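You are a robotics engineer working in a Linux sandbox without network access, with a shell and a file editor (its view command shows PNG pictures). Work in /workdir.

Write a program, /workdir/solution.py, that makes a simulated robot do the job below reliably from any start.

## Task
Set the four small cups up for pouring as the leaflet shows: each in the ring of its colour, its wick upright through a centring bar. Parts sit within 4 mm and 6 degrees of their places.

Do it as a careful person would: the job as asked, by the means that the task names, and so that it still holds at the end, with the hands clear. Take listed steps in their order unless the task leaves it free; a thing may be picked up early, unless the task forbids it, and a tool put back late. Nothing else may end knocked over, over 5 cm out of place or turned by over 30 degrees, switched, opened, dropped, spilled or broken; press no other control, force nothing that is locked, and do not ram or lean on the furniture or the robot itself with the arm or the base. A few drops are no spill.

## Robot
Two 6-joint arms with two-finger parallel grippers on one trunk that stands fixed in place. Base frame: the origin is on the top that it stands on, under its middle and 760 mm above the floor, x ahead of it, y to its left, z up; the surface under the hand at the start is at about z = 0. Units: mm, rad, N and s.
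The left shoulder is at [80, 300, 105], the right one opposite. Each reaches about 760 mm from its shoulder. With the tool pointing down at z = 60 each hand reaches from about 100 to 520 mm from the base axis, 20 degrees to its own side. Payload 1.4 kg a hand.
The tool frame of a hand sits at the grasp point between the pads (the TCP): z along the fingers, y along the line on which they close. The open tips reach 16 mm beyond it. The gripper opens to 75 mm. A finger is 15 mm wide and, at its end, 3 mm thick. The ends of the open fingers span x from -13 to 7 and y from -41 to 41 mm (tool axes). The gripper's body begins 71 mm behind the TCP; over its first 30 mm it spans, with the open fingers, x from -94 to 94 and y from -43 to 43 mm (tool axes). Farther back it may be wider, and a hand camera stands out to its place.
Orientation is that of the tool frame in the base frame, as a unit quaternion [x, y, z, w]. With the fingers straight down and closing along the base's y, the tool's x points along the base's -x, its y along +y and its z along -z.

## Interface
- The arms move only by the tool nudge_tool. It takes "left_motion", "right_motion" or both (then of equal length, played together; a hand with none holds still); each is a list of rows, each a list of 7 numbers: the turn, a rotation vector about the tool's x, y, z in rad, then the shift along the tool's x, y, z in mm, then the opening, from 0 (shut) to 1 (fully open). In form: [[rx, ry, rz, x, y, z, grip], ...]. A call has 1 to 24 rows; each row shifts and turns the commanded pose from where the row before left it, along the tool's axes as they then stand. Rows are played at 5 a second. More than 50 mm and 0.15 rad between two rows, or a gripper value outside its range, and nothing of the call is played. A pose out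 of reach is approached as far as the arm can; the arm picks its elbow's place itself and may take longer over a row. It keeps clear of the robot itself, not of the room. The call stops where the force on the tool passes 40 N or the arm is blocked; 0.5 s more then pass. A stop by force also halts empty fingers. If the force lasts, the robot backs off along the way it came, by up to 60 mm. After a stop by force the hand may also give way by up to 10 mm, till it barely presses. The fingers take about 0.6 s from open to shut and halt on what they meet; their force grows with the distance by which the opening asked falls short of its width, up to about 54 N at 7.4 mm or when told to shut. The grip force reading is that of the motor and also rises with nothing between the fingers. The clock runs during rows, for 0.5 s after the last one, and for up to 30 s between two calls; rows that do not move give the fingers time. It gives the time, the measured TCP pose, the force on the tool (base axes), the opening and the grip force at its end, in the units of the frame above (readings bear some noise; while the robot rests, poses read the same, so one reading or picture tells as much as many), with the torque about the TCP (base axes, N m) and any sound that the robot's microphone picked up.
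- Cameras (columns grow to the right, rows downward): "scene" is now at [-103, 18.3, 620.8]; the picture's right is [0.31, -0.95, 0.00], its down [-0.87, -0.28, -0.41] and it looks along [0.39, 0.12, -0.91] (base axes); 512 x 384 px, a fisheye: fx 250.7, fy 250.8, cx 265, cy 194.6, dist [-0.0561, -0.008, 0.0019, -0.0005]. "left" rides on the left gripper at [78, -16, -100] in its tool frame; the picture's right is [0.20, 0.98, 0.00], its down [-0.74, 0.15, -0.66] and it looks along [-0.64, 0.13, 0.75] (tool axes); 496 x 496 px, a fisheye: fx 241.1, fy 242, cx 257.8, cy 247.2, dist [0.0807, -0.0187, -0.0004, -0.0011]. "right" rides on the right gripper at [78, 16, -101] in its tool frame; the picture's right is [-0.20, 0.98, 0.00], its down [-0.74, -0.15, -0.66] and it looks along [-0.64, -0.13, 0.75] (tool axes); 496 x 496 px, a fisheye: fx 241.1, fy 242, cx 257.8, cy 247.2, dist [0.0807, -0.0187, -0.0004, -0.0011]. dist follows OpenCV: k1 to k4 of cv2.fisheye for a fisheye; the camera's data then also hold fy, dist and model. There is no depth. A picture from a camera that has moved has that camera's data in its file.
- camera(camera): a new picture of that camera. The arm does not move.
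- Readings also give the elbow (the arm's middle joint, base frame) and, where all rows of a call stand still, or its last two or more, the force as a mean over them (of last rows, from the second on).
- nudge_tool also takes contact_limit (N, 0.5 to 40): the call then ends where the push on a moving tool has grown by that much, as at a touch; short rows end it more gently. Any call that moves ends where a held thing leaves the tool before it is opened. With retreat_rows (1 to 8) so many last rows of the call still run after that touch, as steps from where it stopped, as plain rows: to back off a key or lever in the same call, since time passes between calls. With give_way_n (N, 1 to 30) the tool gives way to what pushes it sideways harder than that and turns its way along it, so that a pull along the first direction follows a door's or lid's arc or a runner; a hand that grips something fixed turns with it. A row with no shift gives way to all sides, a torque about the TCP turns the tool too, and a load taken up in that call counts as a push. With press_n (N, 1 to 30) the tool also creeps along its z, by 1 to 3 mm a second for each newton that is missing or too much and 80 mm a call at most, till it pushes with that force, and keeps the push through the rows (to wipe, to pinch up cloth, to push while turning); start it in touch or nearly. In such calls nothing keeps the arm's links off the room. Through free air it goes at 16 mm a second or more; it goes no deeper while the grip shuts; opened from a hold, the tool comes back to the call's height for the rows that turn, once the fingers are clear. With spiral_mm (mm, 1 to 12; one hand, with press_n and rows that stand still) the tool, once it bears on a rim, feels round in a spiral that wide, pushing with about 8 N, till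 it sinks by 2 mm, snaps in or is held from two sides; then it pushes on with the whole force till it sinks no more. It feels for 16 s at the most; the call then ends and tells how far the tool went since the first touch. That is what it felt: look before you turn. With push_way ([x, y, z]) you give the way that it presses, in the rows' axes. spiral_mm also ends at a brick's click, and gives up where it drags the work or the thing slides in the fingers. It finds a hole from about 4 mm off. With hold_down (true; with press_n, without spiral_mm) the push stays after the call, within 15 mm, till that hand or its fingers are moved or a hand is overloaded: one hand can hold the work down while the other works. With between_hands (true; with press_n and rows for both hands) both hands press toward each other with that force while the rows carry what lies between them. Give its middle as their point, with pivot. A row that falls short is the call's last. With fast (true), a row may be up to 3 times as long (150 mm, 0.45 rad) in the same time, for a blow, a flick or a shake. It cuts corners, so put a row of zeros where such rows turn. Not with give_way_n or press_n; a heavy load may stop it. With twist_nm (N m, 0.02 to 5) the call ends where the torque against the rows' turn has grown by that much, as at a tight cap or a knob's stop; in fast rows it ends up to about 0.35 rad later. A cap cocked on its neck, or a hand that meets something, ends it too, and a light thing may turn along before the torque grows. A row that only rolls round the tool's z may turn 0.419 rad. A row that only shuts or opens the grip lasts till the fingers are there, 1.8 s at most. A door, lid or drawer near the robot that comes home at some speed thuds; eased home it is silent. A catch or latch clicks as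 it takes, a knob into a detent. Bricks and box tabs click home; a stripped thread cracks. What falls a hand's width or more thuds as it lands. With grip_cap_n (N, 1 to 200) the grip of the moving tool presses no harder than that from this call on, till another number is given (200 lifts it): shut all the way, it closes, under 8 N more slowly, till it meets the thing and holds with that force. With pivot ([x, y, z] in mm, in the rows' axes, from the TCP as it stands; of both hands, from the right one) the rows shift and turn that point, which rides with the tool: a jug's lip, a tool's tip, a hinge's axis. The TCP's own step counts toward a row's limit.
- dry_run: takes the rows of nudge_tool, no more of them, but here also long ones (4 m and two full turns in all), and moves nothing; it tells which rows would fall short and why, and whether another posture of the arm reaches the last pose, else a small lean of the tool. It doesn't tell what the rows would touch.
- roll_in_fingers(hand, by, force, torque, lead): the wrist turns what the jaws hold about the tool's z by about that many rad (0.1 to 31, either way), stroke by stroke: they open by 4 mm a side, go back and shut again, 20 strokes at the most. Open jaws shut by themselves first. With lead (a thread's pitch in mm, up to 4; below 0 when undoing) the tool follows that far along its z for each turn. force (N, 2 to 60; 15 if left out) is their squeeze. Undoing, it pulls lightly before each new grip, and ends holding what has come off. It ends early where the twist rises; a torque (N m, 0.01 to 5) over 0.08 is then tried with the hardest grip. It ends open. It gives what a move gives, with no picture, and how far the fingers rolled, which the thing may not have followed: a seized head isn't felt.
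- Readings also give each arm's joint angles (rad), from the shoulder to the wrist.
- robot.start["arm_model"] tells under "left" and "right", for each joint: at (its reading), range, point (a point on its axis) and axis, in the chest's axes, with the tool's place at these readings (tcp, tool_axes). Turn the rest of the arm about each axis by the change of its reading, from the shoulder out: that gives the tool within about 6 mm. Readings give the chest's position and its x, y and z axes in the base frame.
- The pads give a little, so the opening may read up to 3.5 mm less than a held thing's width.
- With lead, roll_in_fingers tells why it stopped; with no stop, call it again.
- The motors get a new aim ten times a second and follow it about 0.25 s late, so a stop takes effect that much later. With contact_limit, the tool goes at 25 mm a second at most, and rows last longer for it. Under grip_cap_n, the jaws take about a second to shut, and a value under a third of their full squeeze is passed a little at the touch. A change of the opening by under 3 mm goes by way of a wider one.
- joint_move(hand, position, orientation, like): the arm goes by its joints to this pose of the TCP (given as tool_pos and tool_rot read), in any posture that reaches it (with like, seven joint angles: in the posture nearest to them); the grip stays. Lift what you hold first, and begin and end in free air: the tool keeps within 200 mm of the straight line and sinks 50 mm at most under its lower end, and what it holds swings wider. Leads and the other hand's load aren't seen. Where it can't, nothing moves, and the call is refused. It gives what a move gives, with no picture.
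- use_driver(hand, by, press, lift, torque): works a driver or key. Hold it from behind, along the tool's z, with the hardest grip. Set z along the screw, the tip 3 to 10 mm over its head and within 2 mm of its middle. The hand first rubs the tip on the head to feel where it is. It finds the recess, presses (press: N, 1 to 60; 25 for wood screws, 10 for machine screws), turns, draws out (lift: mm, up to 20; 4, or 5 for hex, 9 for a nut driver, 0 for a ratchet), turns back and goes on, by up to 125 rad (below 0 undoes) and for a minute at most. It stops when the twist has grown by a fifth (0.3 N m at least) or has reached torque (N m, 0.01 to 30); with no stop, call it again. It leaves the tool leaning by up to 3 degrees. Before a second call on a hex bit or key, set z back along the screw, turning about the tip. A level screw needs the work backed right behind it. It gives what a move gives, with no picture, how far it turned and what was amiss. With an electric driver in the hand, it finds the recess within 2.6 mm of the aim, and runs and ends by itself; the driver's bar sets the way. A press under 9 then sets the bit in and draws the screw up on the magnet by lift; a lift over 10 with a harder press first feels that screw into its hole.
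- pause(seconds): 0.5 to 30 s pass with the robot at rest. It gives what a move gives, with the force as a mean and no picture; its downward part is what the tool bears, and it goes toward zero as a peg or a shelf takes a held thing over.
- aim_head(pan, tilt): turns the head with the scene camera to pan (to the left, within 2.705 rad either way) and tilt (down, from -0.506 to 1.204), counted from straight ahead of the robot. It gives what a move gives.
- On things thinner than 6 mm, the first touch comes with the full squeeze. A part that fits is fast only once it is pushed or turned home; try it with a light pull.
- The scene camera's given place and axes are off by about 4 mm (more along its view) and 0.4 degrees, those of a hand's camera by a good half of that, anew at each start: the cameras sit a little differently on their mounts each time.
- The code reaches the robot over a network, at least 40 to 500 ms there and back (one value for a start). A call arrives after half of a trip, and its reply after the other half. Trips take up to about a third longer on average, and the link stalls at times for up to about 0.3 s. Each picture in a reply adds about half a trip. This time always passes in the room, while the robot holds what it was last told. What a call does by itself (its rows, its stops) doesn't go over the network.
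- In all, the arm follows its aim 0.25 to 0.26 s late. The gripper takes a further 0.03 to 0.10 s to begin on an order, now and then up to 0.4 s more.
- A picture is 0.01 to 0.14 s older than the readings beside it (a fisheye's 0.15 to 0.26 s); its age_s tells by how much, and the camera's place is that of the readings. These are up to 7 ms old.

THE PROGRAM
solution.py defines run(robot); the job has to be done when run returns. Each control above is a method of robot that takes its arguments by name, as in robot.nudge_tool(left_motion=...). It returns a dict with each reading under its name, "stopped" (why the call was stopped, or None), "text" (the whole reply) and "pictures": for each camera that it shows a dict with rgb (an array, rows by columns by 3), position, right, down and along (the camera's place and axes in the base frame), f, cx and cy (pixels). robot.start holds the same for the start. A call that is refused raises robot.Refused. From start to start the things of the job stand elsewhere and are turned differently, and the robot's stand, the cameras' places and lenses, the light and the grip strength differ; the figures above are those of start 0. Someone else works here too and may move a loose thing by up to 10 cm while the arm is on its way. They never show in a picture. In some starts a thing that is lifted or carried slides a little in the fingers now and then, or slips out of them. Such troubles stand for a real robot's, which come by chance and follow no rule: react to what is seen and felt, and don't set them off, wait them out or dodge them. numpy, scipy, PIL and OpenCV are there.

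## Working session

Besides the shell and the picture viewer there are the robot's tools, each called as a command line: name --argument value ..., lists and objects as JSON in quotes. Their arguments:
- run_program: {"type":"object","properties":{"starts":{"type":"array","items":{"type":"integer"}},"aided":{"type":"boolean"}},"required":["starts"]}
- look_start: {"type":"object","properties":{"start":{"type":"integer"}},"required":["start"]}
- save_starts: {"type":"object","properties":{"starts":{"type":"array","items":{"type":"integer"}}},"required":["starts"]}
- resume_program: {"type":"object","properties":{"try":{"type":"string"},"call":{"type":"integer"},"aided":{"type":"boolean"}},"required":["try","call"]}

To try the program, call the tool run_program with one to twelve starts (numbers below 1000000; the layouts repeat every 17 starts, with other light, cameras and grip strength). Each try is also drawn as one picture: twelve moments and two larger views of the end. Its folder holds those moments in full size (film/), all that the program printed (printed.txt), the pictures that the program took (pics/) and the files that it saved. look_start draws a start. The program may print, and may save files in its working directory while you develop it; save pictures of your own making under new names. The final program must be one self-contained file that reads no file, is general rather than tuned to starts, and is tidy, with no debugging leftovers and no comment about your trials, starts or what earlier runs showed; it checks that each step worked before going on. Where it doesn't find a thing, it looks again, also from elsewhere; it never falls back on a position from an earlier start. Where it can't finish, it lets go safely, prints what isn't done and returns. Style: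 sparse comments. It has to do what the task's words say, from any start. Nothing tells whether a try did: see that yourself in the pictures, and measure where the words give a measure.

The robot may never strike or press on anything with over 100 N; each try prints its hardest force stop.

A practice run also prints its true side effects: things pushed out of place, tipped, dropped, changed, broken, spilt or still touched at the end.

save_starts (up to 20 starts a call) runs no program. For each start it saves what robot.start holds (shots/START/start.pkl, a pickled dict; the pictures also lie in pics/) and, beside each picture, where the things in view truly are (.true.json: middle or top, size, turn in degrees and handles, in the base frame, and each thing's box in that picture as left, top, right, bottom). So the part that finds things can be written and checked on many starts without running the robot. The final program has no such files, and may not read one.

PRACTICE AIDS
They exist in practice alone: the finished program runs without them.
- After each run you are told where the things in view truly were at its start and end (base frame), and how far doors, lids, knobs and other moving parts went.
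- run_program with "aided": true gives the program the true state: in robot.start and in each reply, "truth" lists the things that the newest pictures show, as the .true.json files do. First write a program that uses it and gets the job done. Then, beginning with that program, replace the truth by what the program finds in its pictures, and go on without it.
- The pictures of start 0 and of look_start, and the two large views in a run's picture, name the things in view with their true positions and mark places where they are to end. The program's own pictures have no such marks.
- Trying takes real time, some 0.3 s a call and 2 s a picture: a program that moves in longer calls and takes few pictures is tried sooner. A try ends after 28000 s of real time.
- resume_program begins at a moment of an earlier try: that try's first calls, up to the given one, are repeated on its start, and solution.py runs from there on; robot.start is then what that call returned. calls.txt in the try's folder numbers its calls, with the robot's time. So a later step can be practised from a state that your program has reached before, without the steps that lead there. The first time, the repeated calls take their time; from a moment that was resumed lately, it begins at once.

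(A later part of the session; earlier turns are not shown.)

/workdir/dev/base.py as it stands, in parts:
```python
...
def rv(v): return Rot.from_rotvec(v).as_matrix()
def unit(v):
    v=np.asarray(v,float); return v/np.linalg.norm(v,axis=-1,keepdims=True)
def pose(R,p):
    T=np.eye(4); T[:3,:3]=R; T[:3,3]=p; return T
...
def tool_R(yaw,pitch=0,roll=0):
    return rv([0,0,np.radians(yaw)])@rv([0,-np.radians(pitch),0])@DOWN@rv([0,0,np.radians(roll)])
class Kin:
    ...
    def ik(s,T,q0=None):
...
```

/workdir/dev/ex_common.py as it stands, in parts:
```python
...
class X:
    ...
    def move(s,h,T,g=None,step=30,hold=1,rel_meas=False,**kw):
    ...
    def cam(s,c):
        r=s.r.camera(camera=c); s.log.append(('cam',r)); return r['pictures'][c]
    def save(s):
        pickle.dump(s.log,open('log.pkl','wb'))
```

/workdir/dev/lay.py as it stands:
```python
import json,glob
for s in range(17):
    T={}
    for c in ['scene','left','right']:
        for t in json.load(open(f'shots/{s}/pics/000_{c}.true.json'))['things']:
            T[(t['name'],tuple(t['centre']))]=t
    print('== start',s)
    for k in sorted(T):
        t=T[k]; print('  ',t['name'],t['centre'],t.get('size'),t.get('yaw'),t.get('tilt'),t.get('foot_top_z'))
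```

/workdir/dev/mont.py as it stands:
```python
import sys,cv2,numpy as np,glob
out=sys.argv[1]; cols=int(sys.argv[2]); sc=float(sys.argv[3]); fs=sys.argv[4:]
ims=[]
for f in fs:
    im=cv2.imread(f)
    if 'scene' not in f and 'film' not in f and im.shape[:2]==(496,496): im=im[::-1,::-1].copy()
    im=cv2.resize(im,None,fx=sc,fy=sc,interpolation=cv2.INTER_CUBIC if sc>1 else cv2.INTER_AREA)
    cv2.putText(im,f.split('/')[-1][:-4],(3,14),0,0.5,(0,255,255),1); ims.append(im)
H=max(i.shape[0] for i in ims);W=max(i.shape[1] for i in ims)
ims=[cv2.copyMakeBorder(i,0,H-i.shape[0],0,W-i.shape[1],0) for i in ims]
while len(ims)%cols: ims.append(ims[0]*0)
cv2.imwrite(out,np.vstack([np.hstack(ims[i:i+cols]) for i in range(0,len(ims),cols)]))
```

View /workdir/dev/m.png

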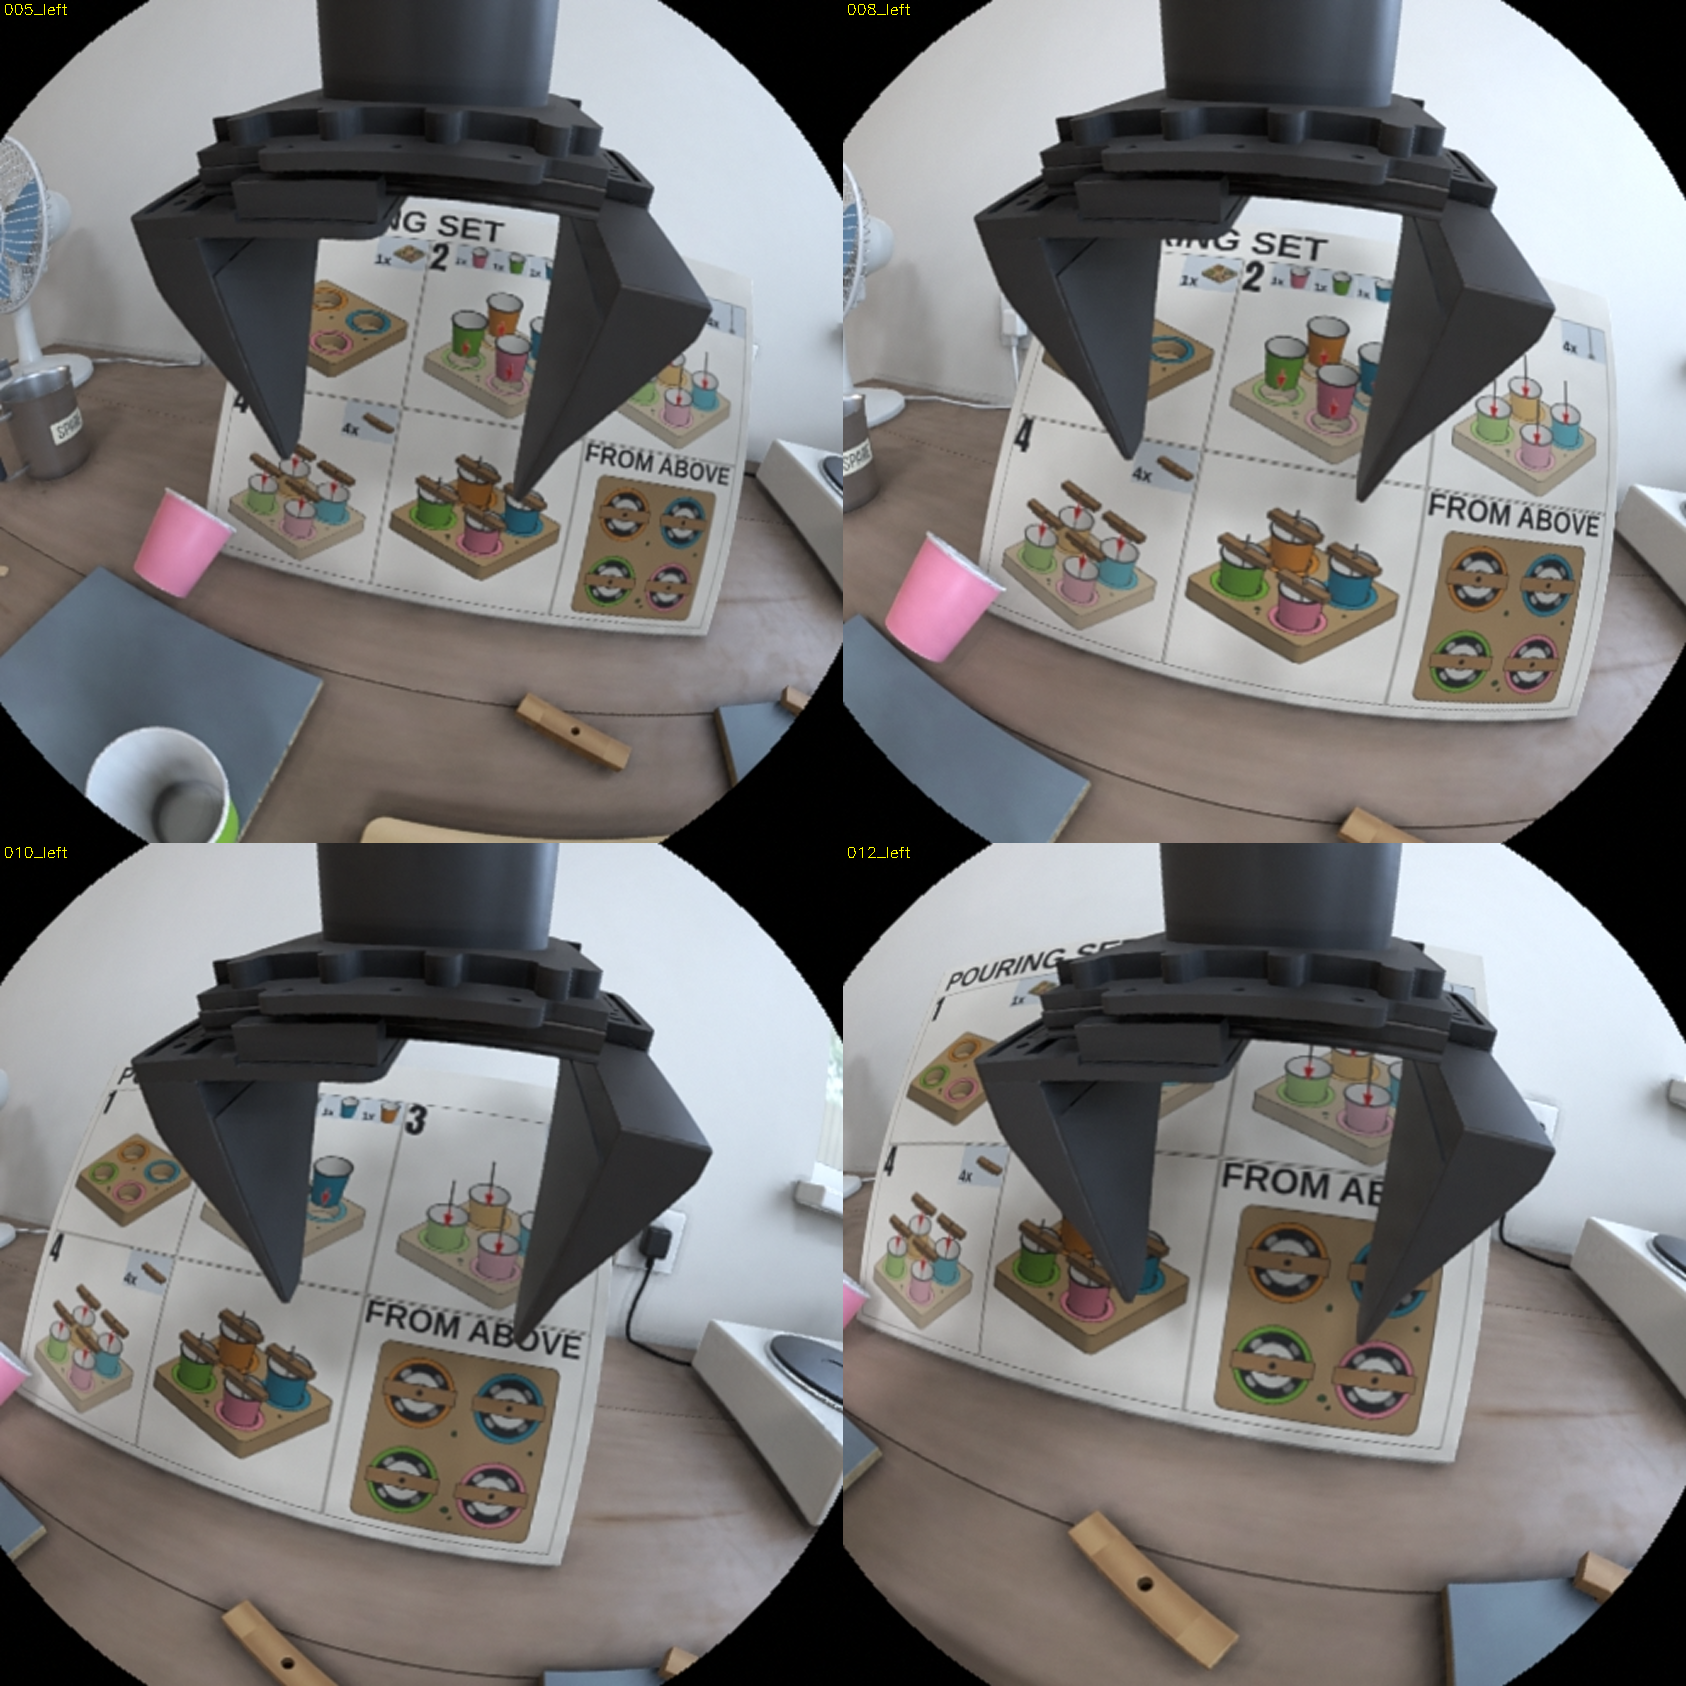

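```bash
cd /workdir; P=runs/004_start0/pics; python dev/mont.py dev/m.png 3 1.2 $P/017_left.png $P/019_left.png $P/024_left.png $P/029_right.png $P/035_right.png $P/038_right.png
python - <<'E'
import cv2,numpy as np
P='runs/004_start0/pics/'
def c(f,x,y,w,h,s): return cv2.resize(cv2.imread(P+f)[::-1,::-1][y:y+h,x:x+w],None,fx=s,fy=s,interpolation=cv2.INTER_CUBIC)
cv2.imwrite('dev/m2.png',np.hstack([c('008_left.png',190,270,150,130,5),c('012_left.png',200,200,160,130,5)]))
E
```

```text
(no output)
```

View /workdir/dev/m.png

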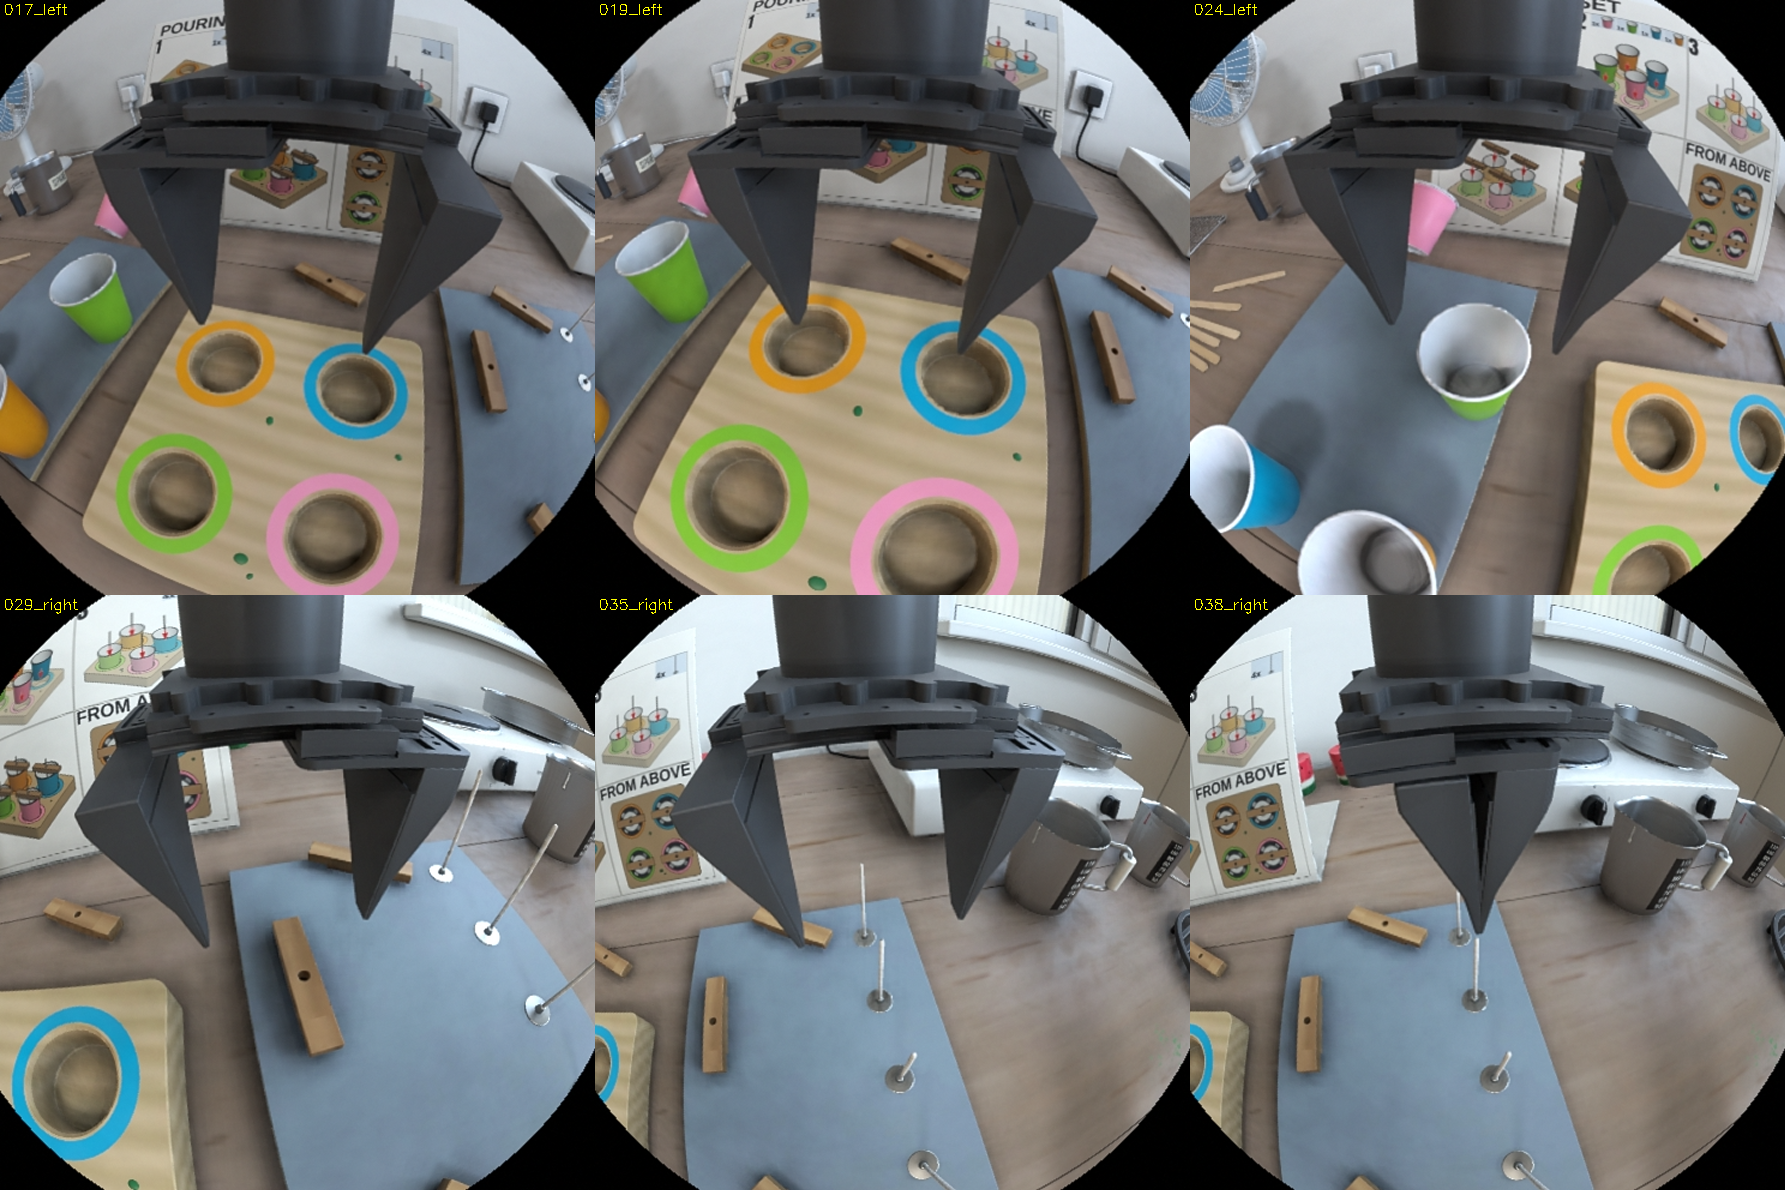

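View /workdir/dev/m2.png

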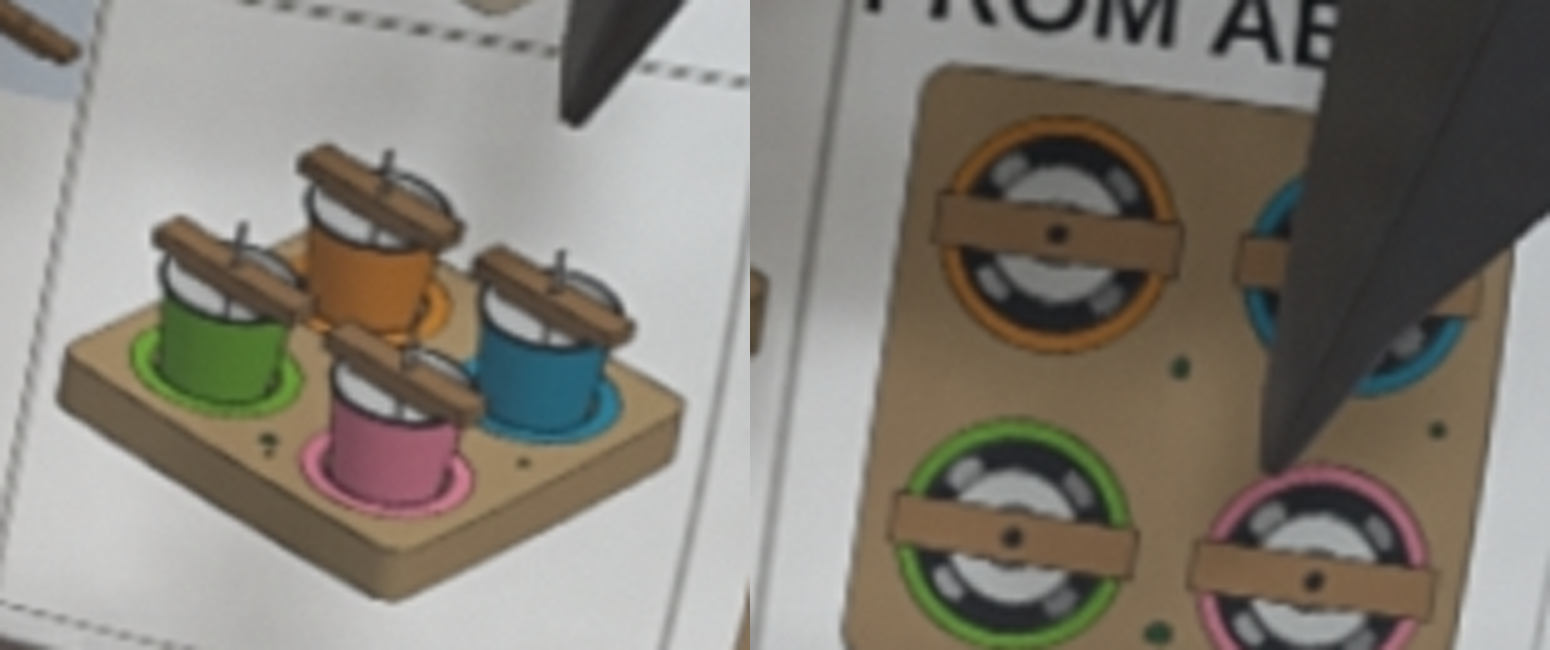

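```bash
cd /workdir; cat > dev/ex2.py <<'E'
def run(robot):
    x=X(robot)
    def m(h,T,**k):
        x.move(h,T,hold=2,**k); x.cam(h)
    m('right',pose(tool_R(0,15),[400,-200,170]))
    m('right',pose(tool_R(0,15),[440,-60,120]))
    m('right',pose(tool_R(0,25),[480,-53,45]))
    m('right',pose(tool_R(45,25),[470,-43,45]))
    m('right',pose(tool_R(90,10),[457,-23,55]))
    m('right',pose(tool_R(90,10),[400,-100,150]))
    m('left',pose(tool_R(0,10),[400,298,130]))
    m('left',pose(tool_R(0,0),[450,298,95]))
    m('left',pose(tool_R(0,-10),[330,347,90]))
    m('left',pose(tool_R(0,20),[330,300,170]))
    m('left',pose(tool_R(-90,45),[350,150,200]))
    m('right',pose(tool_R(0,20),[350,-20,190]))
    x.cam('left')
    m('right',pose(tool_R(90,45),[350,-20,200]))
    x.cam('left')
    robot.aim_head(pan=0,tilt=0.9); x.cam('scene')
    x.save()
E
cat dev/base.py dev/ex_common.py dev/ex2.py > solution.py
```

```text
(no output)
```

run_program --starts '[10]' --aided true

```text
start 10: the program ran to its end; ended at 41 s after 30 calls; force stops 0; side effects: none; picture: runs/005_start10/film.png
truly, at the start (base frame, mm): pouring jig middle [219.0, 129.0, 14.0], turned -105.0 degrees; small casting cup middle [252.0, 347.0, 40.0], turned 101.0 degrees; short waxed wick middle [220.0, -198.0, 52.0], turned -90.0 degrees; wick centring bar middle [189.0, -130.0, 15.0], turned 175.0 degrees; small casting cup middle [241.0, 461.0, 40.0], turned 21.0 degrees; short waxed wick middle [280.0, -198.0, 52.0], turned -90.0 degrees; wick centring bar middle [306.0, -127.0, 15.0], turned -95.0 degrees; small casting cup middle [393.0, 298.0, 40.0], turned 2.0 degrees; short waxed wick middle [340.0, -198.0, 52.0], turned -90.0 degrees; wick centring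 bar middle [385.0, -257.0, 8.0], turned 162.0 degrees; small casting cup middle [426.0, 456.0, 40.0], turned 15.0 degrees; short waxed wick middle [400.0, -198.0, 52.0], turned -90.0 degrees; wick centring bar middle [457.0, -53.0, 8.0], turned -86.0 degrees; steel wax pitcher middle [413.0, -426.0, 48.0], turned 60.0 degrees; casting cup board middle [309.0, 366.0, 5.0], turned -90.0 degrees; left hot plate heat dial middle [523.0, -395.0, 43.0], turned to 210.0 degrees (shut 210.0, open 0.0)
truly, at the end (base frame, mm): pouring jig middle [219.0, 129.0, 14.0], turned -105.0 degrees; small casting cup middle [252.0, 347.0, 40.0], turned 101.0 degrees; short waxed wick middle [220.0, -198.0, 52.0], turned -90.0 degrees; wick centring bar middle [189.0, -130.0, 15.0], turned 175.0 degrees; small casting cup middle [241.0, 461.0, 40.0], turned 21.0 degrees; short waxed wick middle [280.0, -198.0, 52.0], turned -90.0 degrees; wick centring bar middle [306.0, -127.0, 15.0], turned -95.0 degrees; small casting cup middle [374.0, 318.0, 40.0], turned -38.0 degrees; short waxed wick middle [340.0, -198.0, 52.0], turned -90.0 degrees; wick centring bar middle [385.0, -257.0, 8.0], turned 162.0 degrees; small casting cup middle [426.0, 456.0, 40.0], turned 15.0 degrees; short waxed wick middle [400.0, -198.0, 52.0], turned -90.0 degrees; wick centring bar middle [457.0, -53.0, 8.0], turned -86.0 degrees; wick bar board middle [310.0, -140.0, 5.0], turned -90.0 degrees; wicking leaflet middle [598.0, 0.0, 133.0], turned -97.0 degrees; casting cup board middle [309.0, 366.0, 5.0], turned -90.0 degrees
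truly, parts that move: left hot plate heat dial turns from 210 (shut) to 0 (open) degrees: 210 at the start, 210 to 210 on the way, 210 at the end
right t 1.9 cmd [ 400. -200.  170.] err [ 1.6  1.  -5.7] [0.14 2.14 0.71] F [4.9, 0.7, 2.5] w 75.1 0.1 None []
right t 4.8 cmd [440. -60. 120.] err [-1.5 -2.9  2.6] [ 1.06 -0.06  0.72] F [-6.8, -4.2, -3.6] w 75.1 0.0 None []
right t 7.2 cmd [480. -53.  45.] err [ 1.3  1.5 13.3] [ 1.6  -0.29 -0.35] F [1.4, -0.6, 2.3] w 75.1 0.1 None []
right t 10.1 cmd [470. -43.  45.] err [-0.8 -1.4 -5. ] [-1.19  0.82 -0.63] F [4.3, 3.9, 0.4] w 75.1 0.0 None []
right t 12.9 cmd [457. -23.  55.] err [ 1.9 -0.3  6.9] [ 0.71 -1.21 -1.08] F [-7.3, -5.3, -2.1] w 75.1 0.2 None []
right t 15.5 cmd [ 400. -100.  150.] err [ 5.9  2.  -7.1] [-0.43 -0.46 -0.37] F [4.3, 3.1, 2.3] w 75.1 0.0 None []
left t 17.6 cmd [400. 298. 130.] err [-3.4 -5.2 -2.7] [-1.17  1.51  0.24] F [3.5, -0.3, 1.7] w 74.7 0.0 None []
left t 19.8 cmd [450. 298.  95.] err [-1.7 -4.7  1. ] [-1.03 -1.15  0.11] F [-7.3, 0.1, -1.3] w 74.7 0.1 None []
left t 22.6 cmd [330. 347.  90.] err [-0.7 -6.5 -3.5] [-1.33  1.48  0.58] F [4.1, -0.4, 0.6] w 74.7 0.1 None []
left t 25.1 cmd [330. 300. 170.] err [-0.7  5.2  0.2] [ 0.38  1.11 -0.17] F [2.9, 0.4, 2.9] w 74.7 0.1 None []
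left t 29.1 cmd [350. 150. 200.] err [-0.5  4.9 -4.4] [ 0.69 -0.39  0.95] F [-5.1, -0.5, -3.6] w 74.7 0.0 None []
right t 33.2 cmd [350. -20. 190.] err [ 1.2  0.2 -3.3] [0.31 0.55 0.87] F [-2.1, -4.3, -3.6] w 75.1 0.1 None []
right t 37.6 cmd [350. -20. 200.] err [-0.7 -0.7 -3.6] [-0.61  0.28 -0.67] F [-3.1, -0.7, -3.6] w 75.1 0.0 None []
```

```bash
cd /workdir; ls runs/005_start10/pics/*.png | tr '\n' ' '; python dev/mont.py dev/m.png 4 0.9 $(ls runs/005_start10/pics/*.png | sed -n '6,8p;10,12p;14,19p')
```

```text
runs/005_start10/pics/000_left.png runs/005_start10/pics/000_right.png runs/005_start10/pics/000_scene.png runs/005_start10/pics/002_right.png runs/005_start10/pics/004_right.png runs/005_start10/pics/007_right.png runs/005_start10/pics/009_right.png runs/005_start10/pics/012_right.png runs/005_start10/pics/014_right.png runs/005_start10/pics/016_left.png runs/005_start10/pics/019_left.png runs/005_start10/pics/021_left.png runs/005_start10/pics/024_left.png runs/005_start10/pics/026_left.png runs/005_start10/pics/029_right.png runs/005_start10/pics/030_left.png runs/005_start10/pics/032_right.png runs/005_start10/pics/033_left.png runs/005_start10/pics/036_scene.png 
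```

View /workdir/dev/m.png

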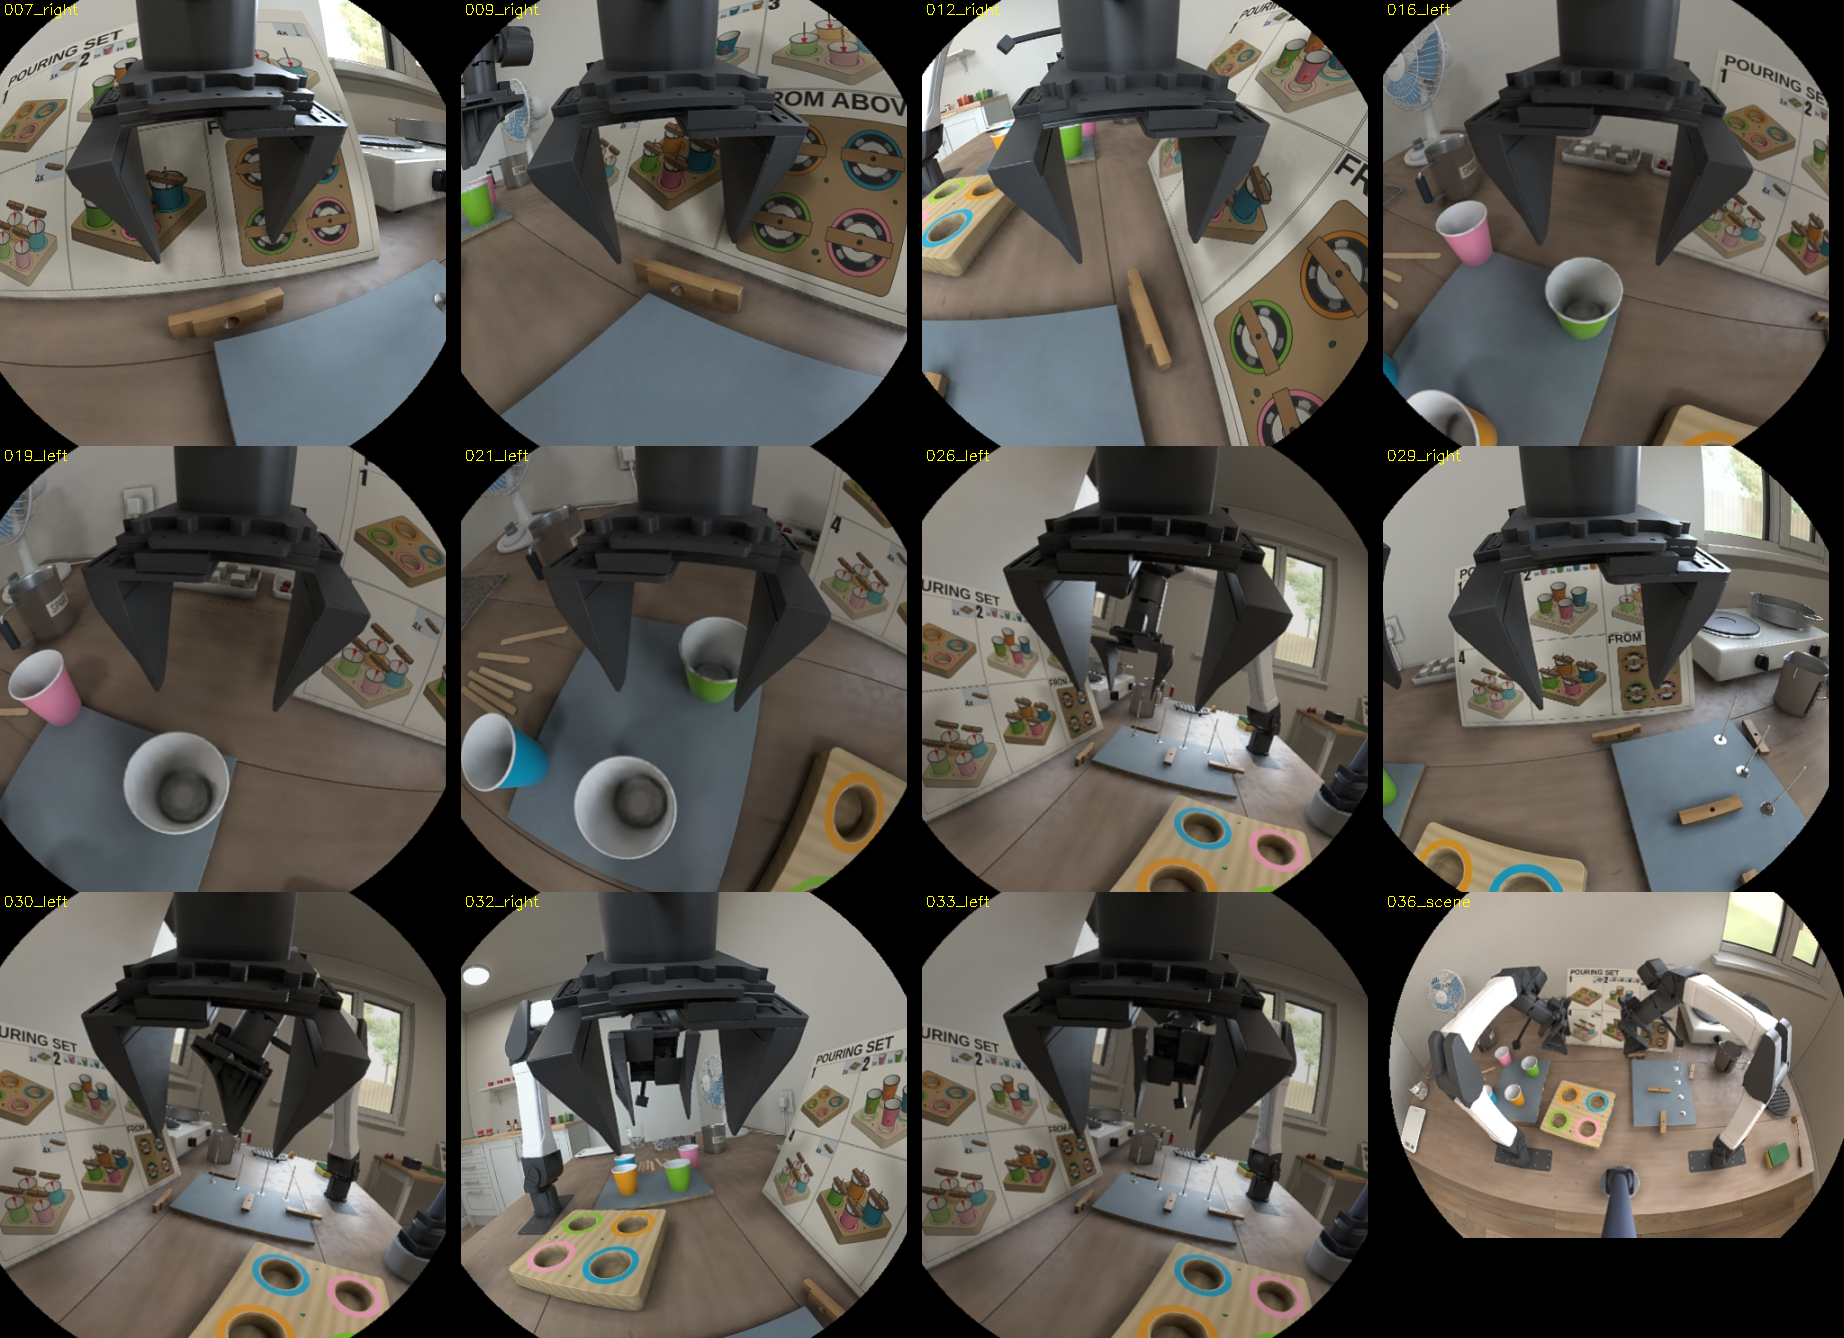

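```bash
cd /workdir; python - <<'E'
import cv2,numpy as np
P='runs/005_start10/pics/'
def c(f,x,y,w,h,s,g=1.0,P=P): 
    im=cv2.resize(cv2.imread(P+f)[::-1,::-1][y:y+h,x:x+w],None,fx=s,fy=s,interpolation=cv2.INTER_CUBIC)
    return np.clip(im*g,0,255).astype(np.uint8)
a=np.hstack([c('007_right.png',180,300,150,90,5,1.4),c('009_right.png',180,275,150,90,5,1.6)])
b=np.hstack([c('012_right.png',205,290,100,130,5,1.4),c('021_left.png',140,340,100,130,5,1.6),c('019_left.png',155,315,100,130,5,1.6)])
cv2.imwrite('dev/m2.png',np.vstack([a,b]))
E
```

```text
(no output)
```

View /workdir/dev/m2.png

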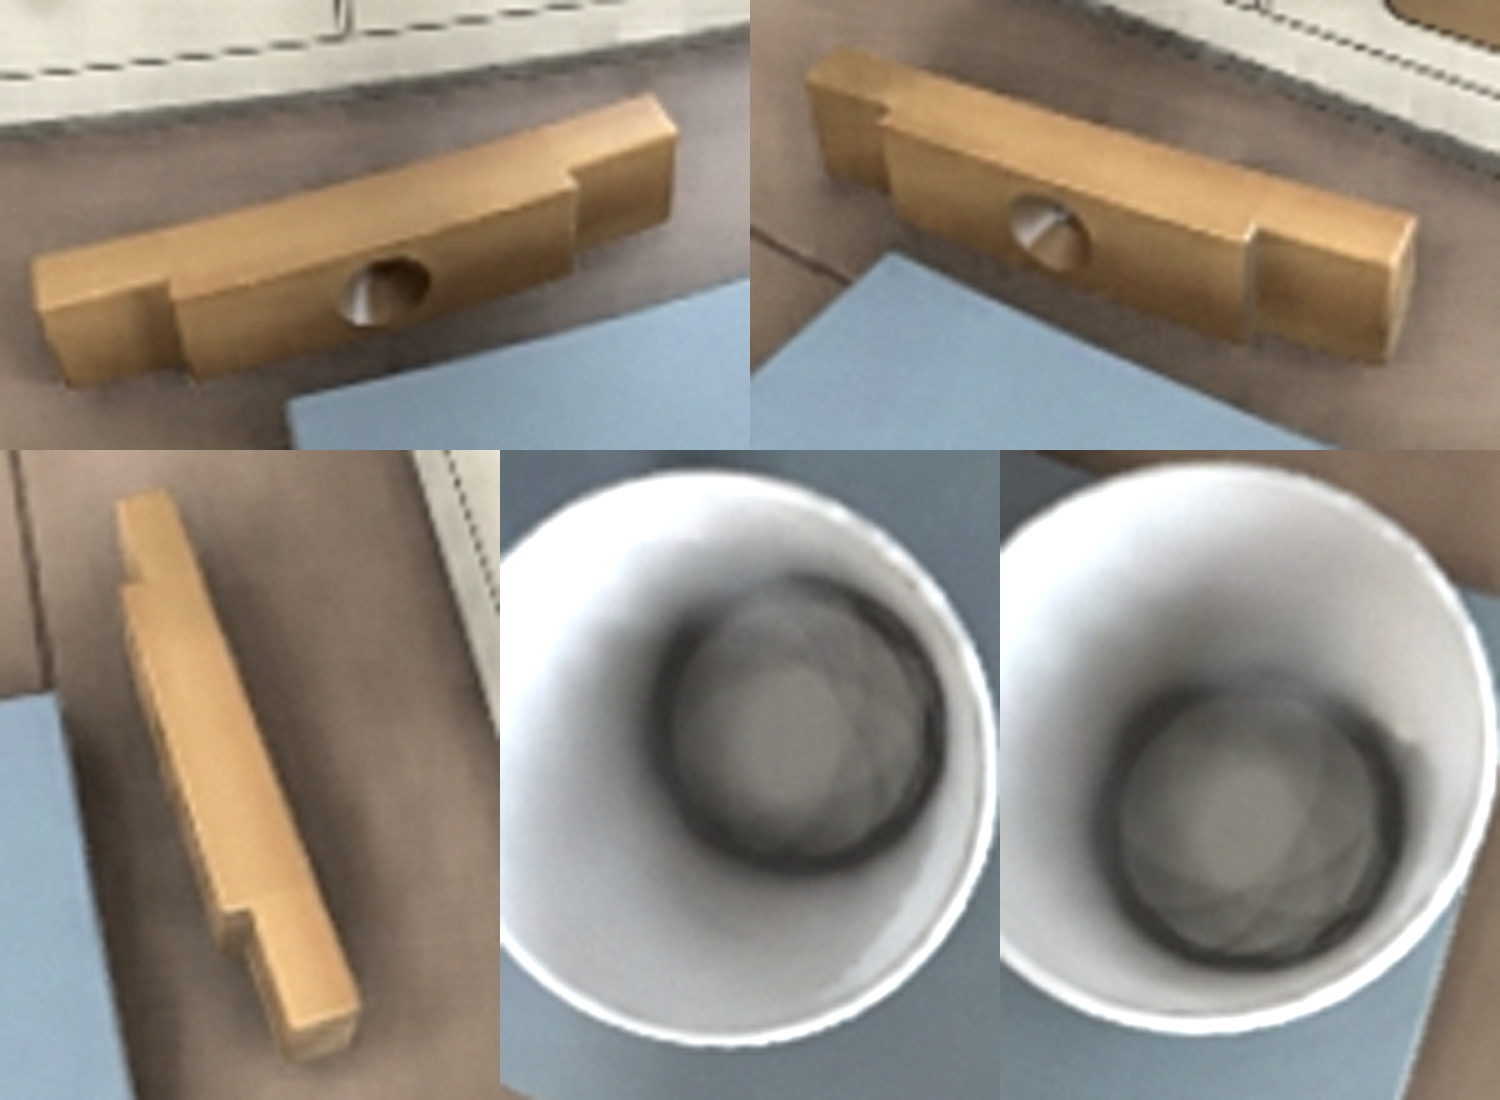

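```bash
cd /workdir
cat > dev/ex3.py <<'E'
def run(robot):
    x=X(robot); rng=np.random.default_rng(1)
    jig=[t for t in robot.start['truth'] if t['name']=='pouring jig'][0]; c=np.array(jig['centre'])
    rec=[]
    def m(h,T,pic=False,**k):
        r=x.move(h,T,hold=1,**k); p=x.cam(h) if pic else None
        rec.append(dict(h=h,cmd=T.copy(),r=r,p=p))
    robot.aim_head(pan=0,tilt=1.15); sc=x.cam('scene')
    for h,sy in (('left',300),('right',-300)):
        K=Kin(robot.start,h); home=x.cmd[h].copy()
        az=np.degrees(np.arctan2(c[1]-sy,c[0]-60))
        m(h,pose(tool_R(0,20),[380,sy,200]))
        m(h,pose(tool_R(az,30),[c[0],c[1],180]))
        n=0
        while n<16:
            pit=rng.uniform(-5,40); yaw=az+rng.uniform(-25,25); roll=rng.uniform(-70,70)*(1-max(pit,0)/50)
            R=tool_R(yaw,pit,roll); f=-R[:,0].copy(); f[2]=0; f=unit(f)
            p=c+f*rng.uniform(0,50)+np.r_[rng.uniform(-25,25,2),0]; p[2]=rng.uniform(100,150)+max(pit,0)
            T=pose(R,p)
            if K.ik(T)[1]<0.08: continue
            m(h,T,True); n+=1
        for i in range(30):
            s=rng.choice([1,3,8])
            T2=x.cmd[h].copy(); T2[:3,3]+=rng.normal(0,s,3)+0.2*(T[:3,3]-T2[:3,3]); T2[:3,:3]=rv(rng.normal(0,s/300,3))@T2[:3,:3]
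            m(h,T2,i%5==4)
        m(h,pose(tool_R(az,30),[c[0],c[1],180]))
        m(h,pose(tool_R(0,20),[380,sy,200]))
    pickle.dump(dict(start=robot.start,rec=rec,scene=sc),open('log.pkl','wb'))
E
cat dev/base.py dev/ex_common.py dev/ex3.py | sed 's/^        print(h,.t.,r.*$/        r["stopped"] and print(r["stopped"])/' > solution.py
```

```text
(no output)
```

run_program --starts '[1,16]' --aided true

```text
start 1: the program ran to its end; ended at 146 s after 146 calls; force stops 0; side effects: none; picture: runs/006_start1/film.png
truly, at the start (base frame, mm): pouring jig middle [269.0, -35.0, 14.0], turned -86.0 degrees; small casting cup middle [212.0, 140.0, 40.0], turned -133.0 degrees; short waxed wick middle [220.0, -348.0, 52.0], turned -90.0 degrees; wick centring bar middle [126.0, -182.0, 6.0], turned 84.0 degrees; small casting cup middle [270.0, 252.0, 40.0], turned -50.0 degrees; short waxed wick middle [280.0, -348.0, 52.0], turned -90.0 degrees; wick centring bar middle [280.0, -250.0, 15.0], turned -95.0 degrees; small casting cup middle [403.0, 147.0, 40.0], turned 24.0 degrees; short waxed wick middle [340.0, -348.0, 52.0], turned -90.0 degrees; wick centring bar middle [487.0, -350.0, 6.0], turned 40.0 degrees; small casting cup middle [424.0, 269.0, 40.0], turned 34.0 degrees; short waxed wick middle [400.0, -348.0, 52.0], turned -90.0 degrees; wick centring bar middle [387.0, -382.0, 15.0], turned 4.0 degrees; wick bar board middle [310.0, -290.0, 5.0], turned -90.0 degrees; craft stick middle [382.0, 415.0, 1.0], turned -66.0 degrees; casting cup board middle [307.0, 186.0, 5.0], turned -91.0 degrees
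truly, at the end (base frame, mm): pouring jig middle [269.0, -35.0, 14.0], turned -86.0 degrees; small casting cup middle [212.0, 140.0, 40.0], turned -133.0 degrees; short waxed wick middle [220.0, -348.0, 52.0], turned -90.0 degrees; wick centring bar middle [126.0, -182.0, 6.0], turned 84.0 degrees; small casting cup middle [270.0, 252.0, 40.0], turned -50.0 degrees; short waxed wick middle [280.0, -348.0, 52.0], turned -90.0 degrees; wick centring bar middle [280.0, -250.0, 15.0], turned -95.0 degrees; small casting cup middle [403.0, 147.0, 40.0], turned 24.0 degrees; short waxed wick middle [340.0, -348.0, 52.0], turned -90.0 degrees; wick centring bar middle [487.0, -350.0, 6.0], turned 40.0 degrees; small casting cup middle [424.0, 269.0, 40.0], turned 34.0 degrees; short waxed wick middle [400.0, -348.0, 52.0], turned -90.0 degrees; wick centring bar middle [387.0, -382.0, 15.0], turned 4.0 degrees; wick bar board middle [310.0, -290.0, 5.0], turned -90.0 degrees; craft stick middle [382.0, 415.0, 1.0], turned -66.0 degrees; casting cup board middle [307.0, 186.0, 5.0], turned -91.0 degrees

start 16: the program ran to its end; ended at 158 s after 146 calls; force stops 0; side effects: none; picture: runs/006_start16/film.png
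truly, at the start (base frame, mm): pouring jig middle [226.0, -18.0, 14.0], turned -79.0 degrees; small casting cup middle [140.0, 161.0, 25.0], turned -93.0 degrees; short waxed wick middle [220.0, -348.0, 52.0], turned -90.0 degrees; wick centring bar middle [170.0, -249.0, 11.0], turned -114.0 degrees; small casting cup middle [139.0, 296.0, 25.0], turned -94.0 degrees; short waxed wick middle [280.0, -348.0, 52.0], turned -90.0 degrees; wick centring bar middle [408.0, -399.0, 11.0], turned -166.0 degrees; small casting cup middle [436.0, 177.0, 40.0], turned -95.0 degrees; short waxed wick middle [340.0, -348.0, 52.0], turned -90.0 degrees; wick centring bar middle [399.0, -243.0, 15.0], turned 52.0 degrees; small casting cup middle [333.0, 294.0, 40.0], turned -24.0 degrees; short waxed wick middle [400.0, -348.0, 52.0], turned -90.0 degrees; wick centring bar middle [460.0, -230.0, 6.0], turned -92.0 degrees; wick bar board middle [310.0, -290.0, 5.0], turned -90.0 degrees; casting cup board middle [323.0, 213.0, 5.0], turned -91.0 degrees; craft stick middle [382.0, 415.0, 1.0], turned -66.0 degrees
truly, at the end (base frame, mm): pouring jig middle [226.0, -18.0, 14.0], turned -79.0 degrees; small casting cup middle [140.0, 161.0, 25.0], turned -93.0 degrees; short waxed wick middle [220.0, -348.0, 52.0], turned -90.0 degrees; wick centring bar middle [170.0, -249.0, 11.0], turned -114.0 degrees; small casting cup middle [139.0, 296.0, 25.0], turned -94.0 degrees; short waxed wick middle [280.0, -348.0, 52.0], turned -90.0 degrees; wick centring bar middle [408.0, -399.0, 11.0], turned -166.0 degrees; small casting cup middle [436.0, 177.0, 40.0], turned -95.0 degrees; short waxed wick middle [340.0, -348.0, 52.0], turned -90.0 degrees; wick centring bar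 middle [399.0, -243.0, 15.0], turned 52.0 degrees; small casting cup middle [333.0, 294.0, 40.0], turned -24.0 degrees; short waxed wick middle [400.0, -348.0, 52.0], turned -90.0 degrees; wick centring bar middle [460.0, -230.0, 6.0], turned -92.0 degrees; wick bar board middle [310.0, -290.0, 5.0], turned -90.0 degrees; casting cup board middle [323.0, 213.0, 5.0], turned -91.0 degrees; craft stick middle [382.0, 415.0, 1.0], turned -66.0 degrees
truly, parts that move: left hot plate heat dial turns from 210 (shut) to 0 (open) degrees: 210 at the start, 210 to 210 on the way, 210 at the end
```

```bash
cd /workdir; ls runs
```

```text
002_start1
003_start0
004_start0
005_start10
006_start1
006_start16
```

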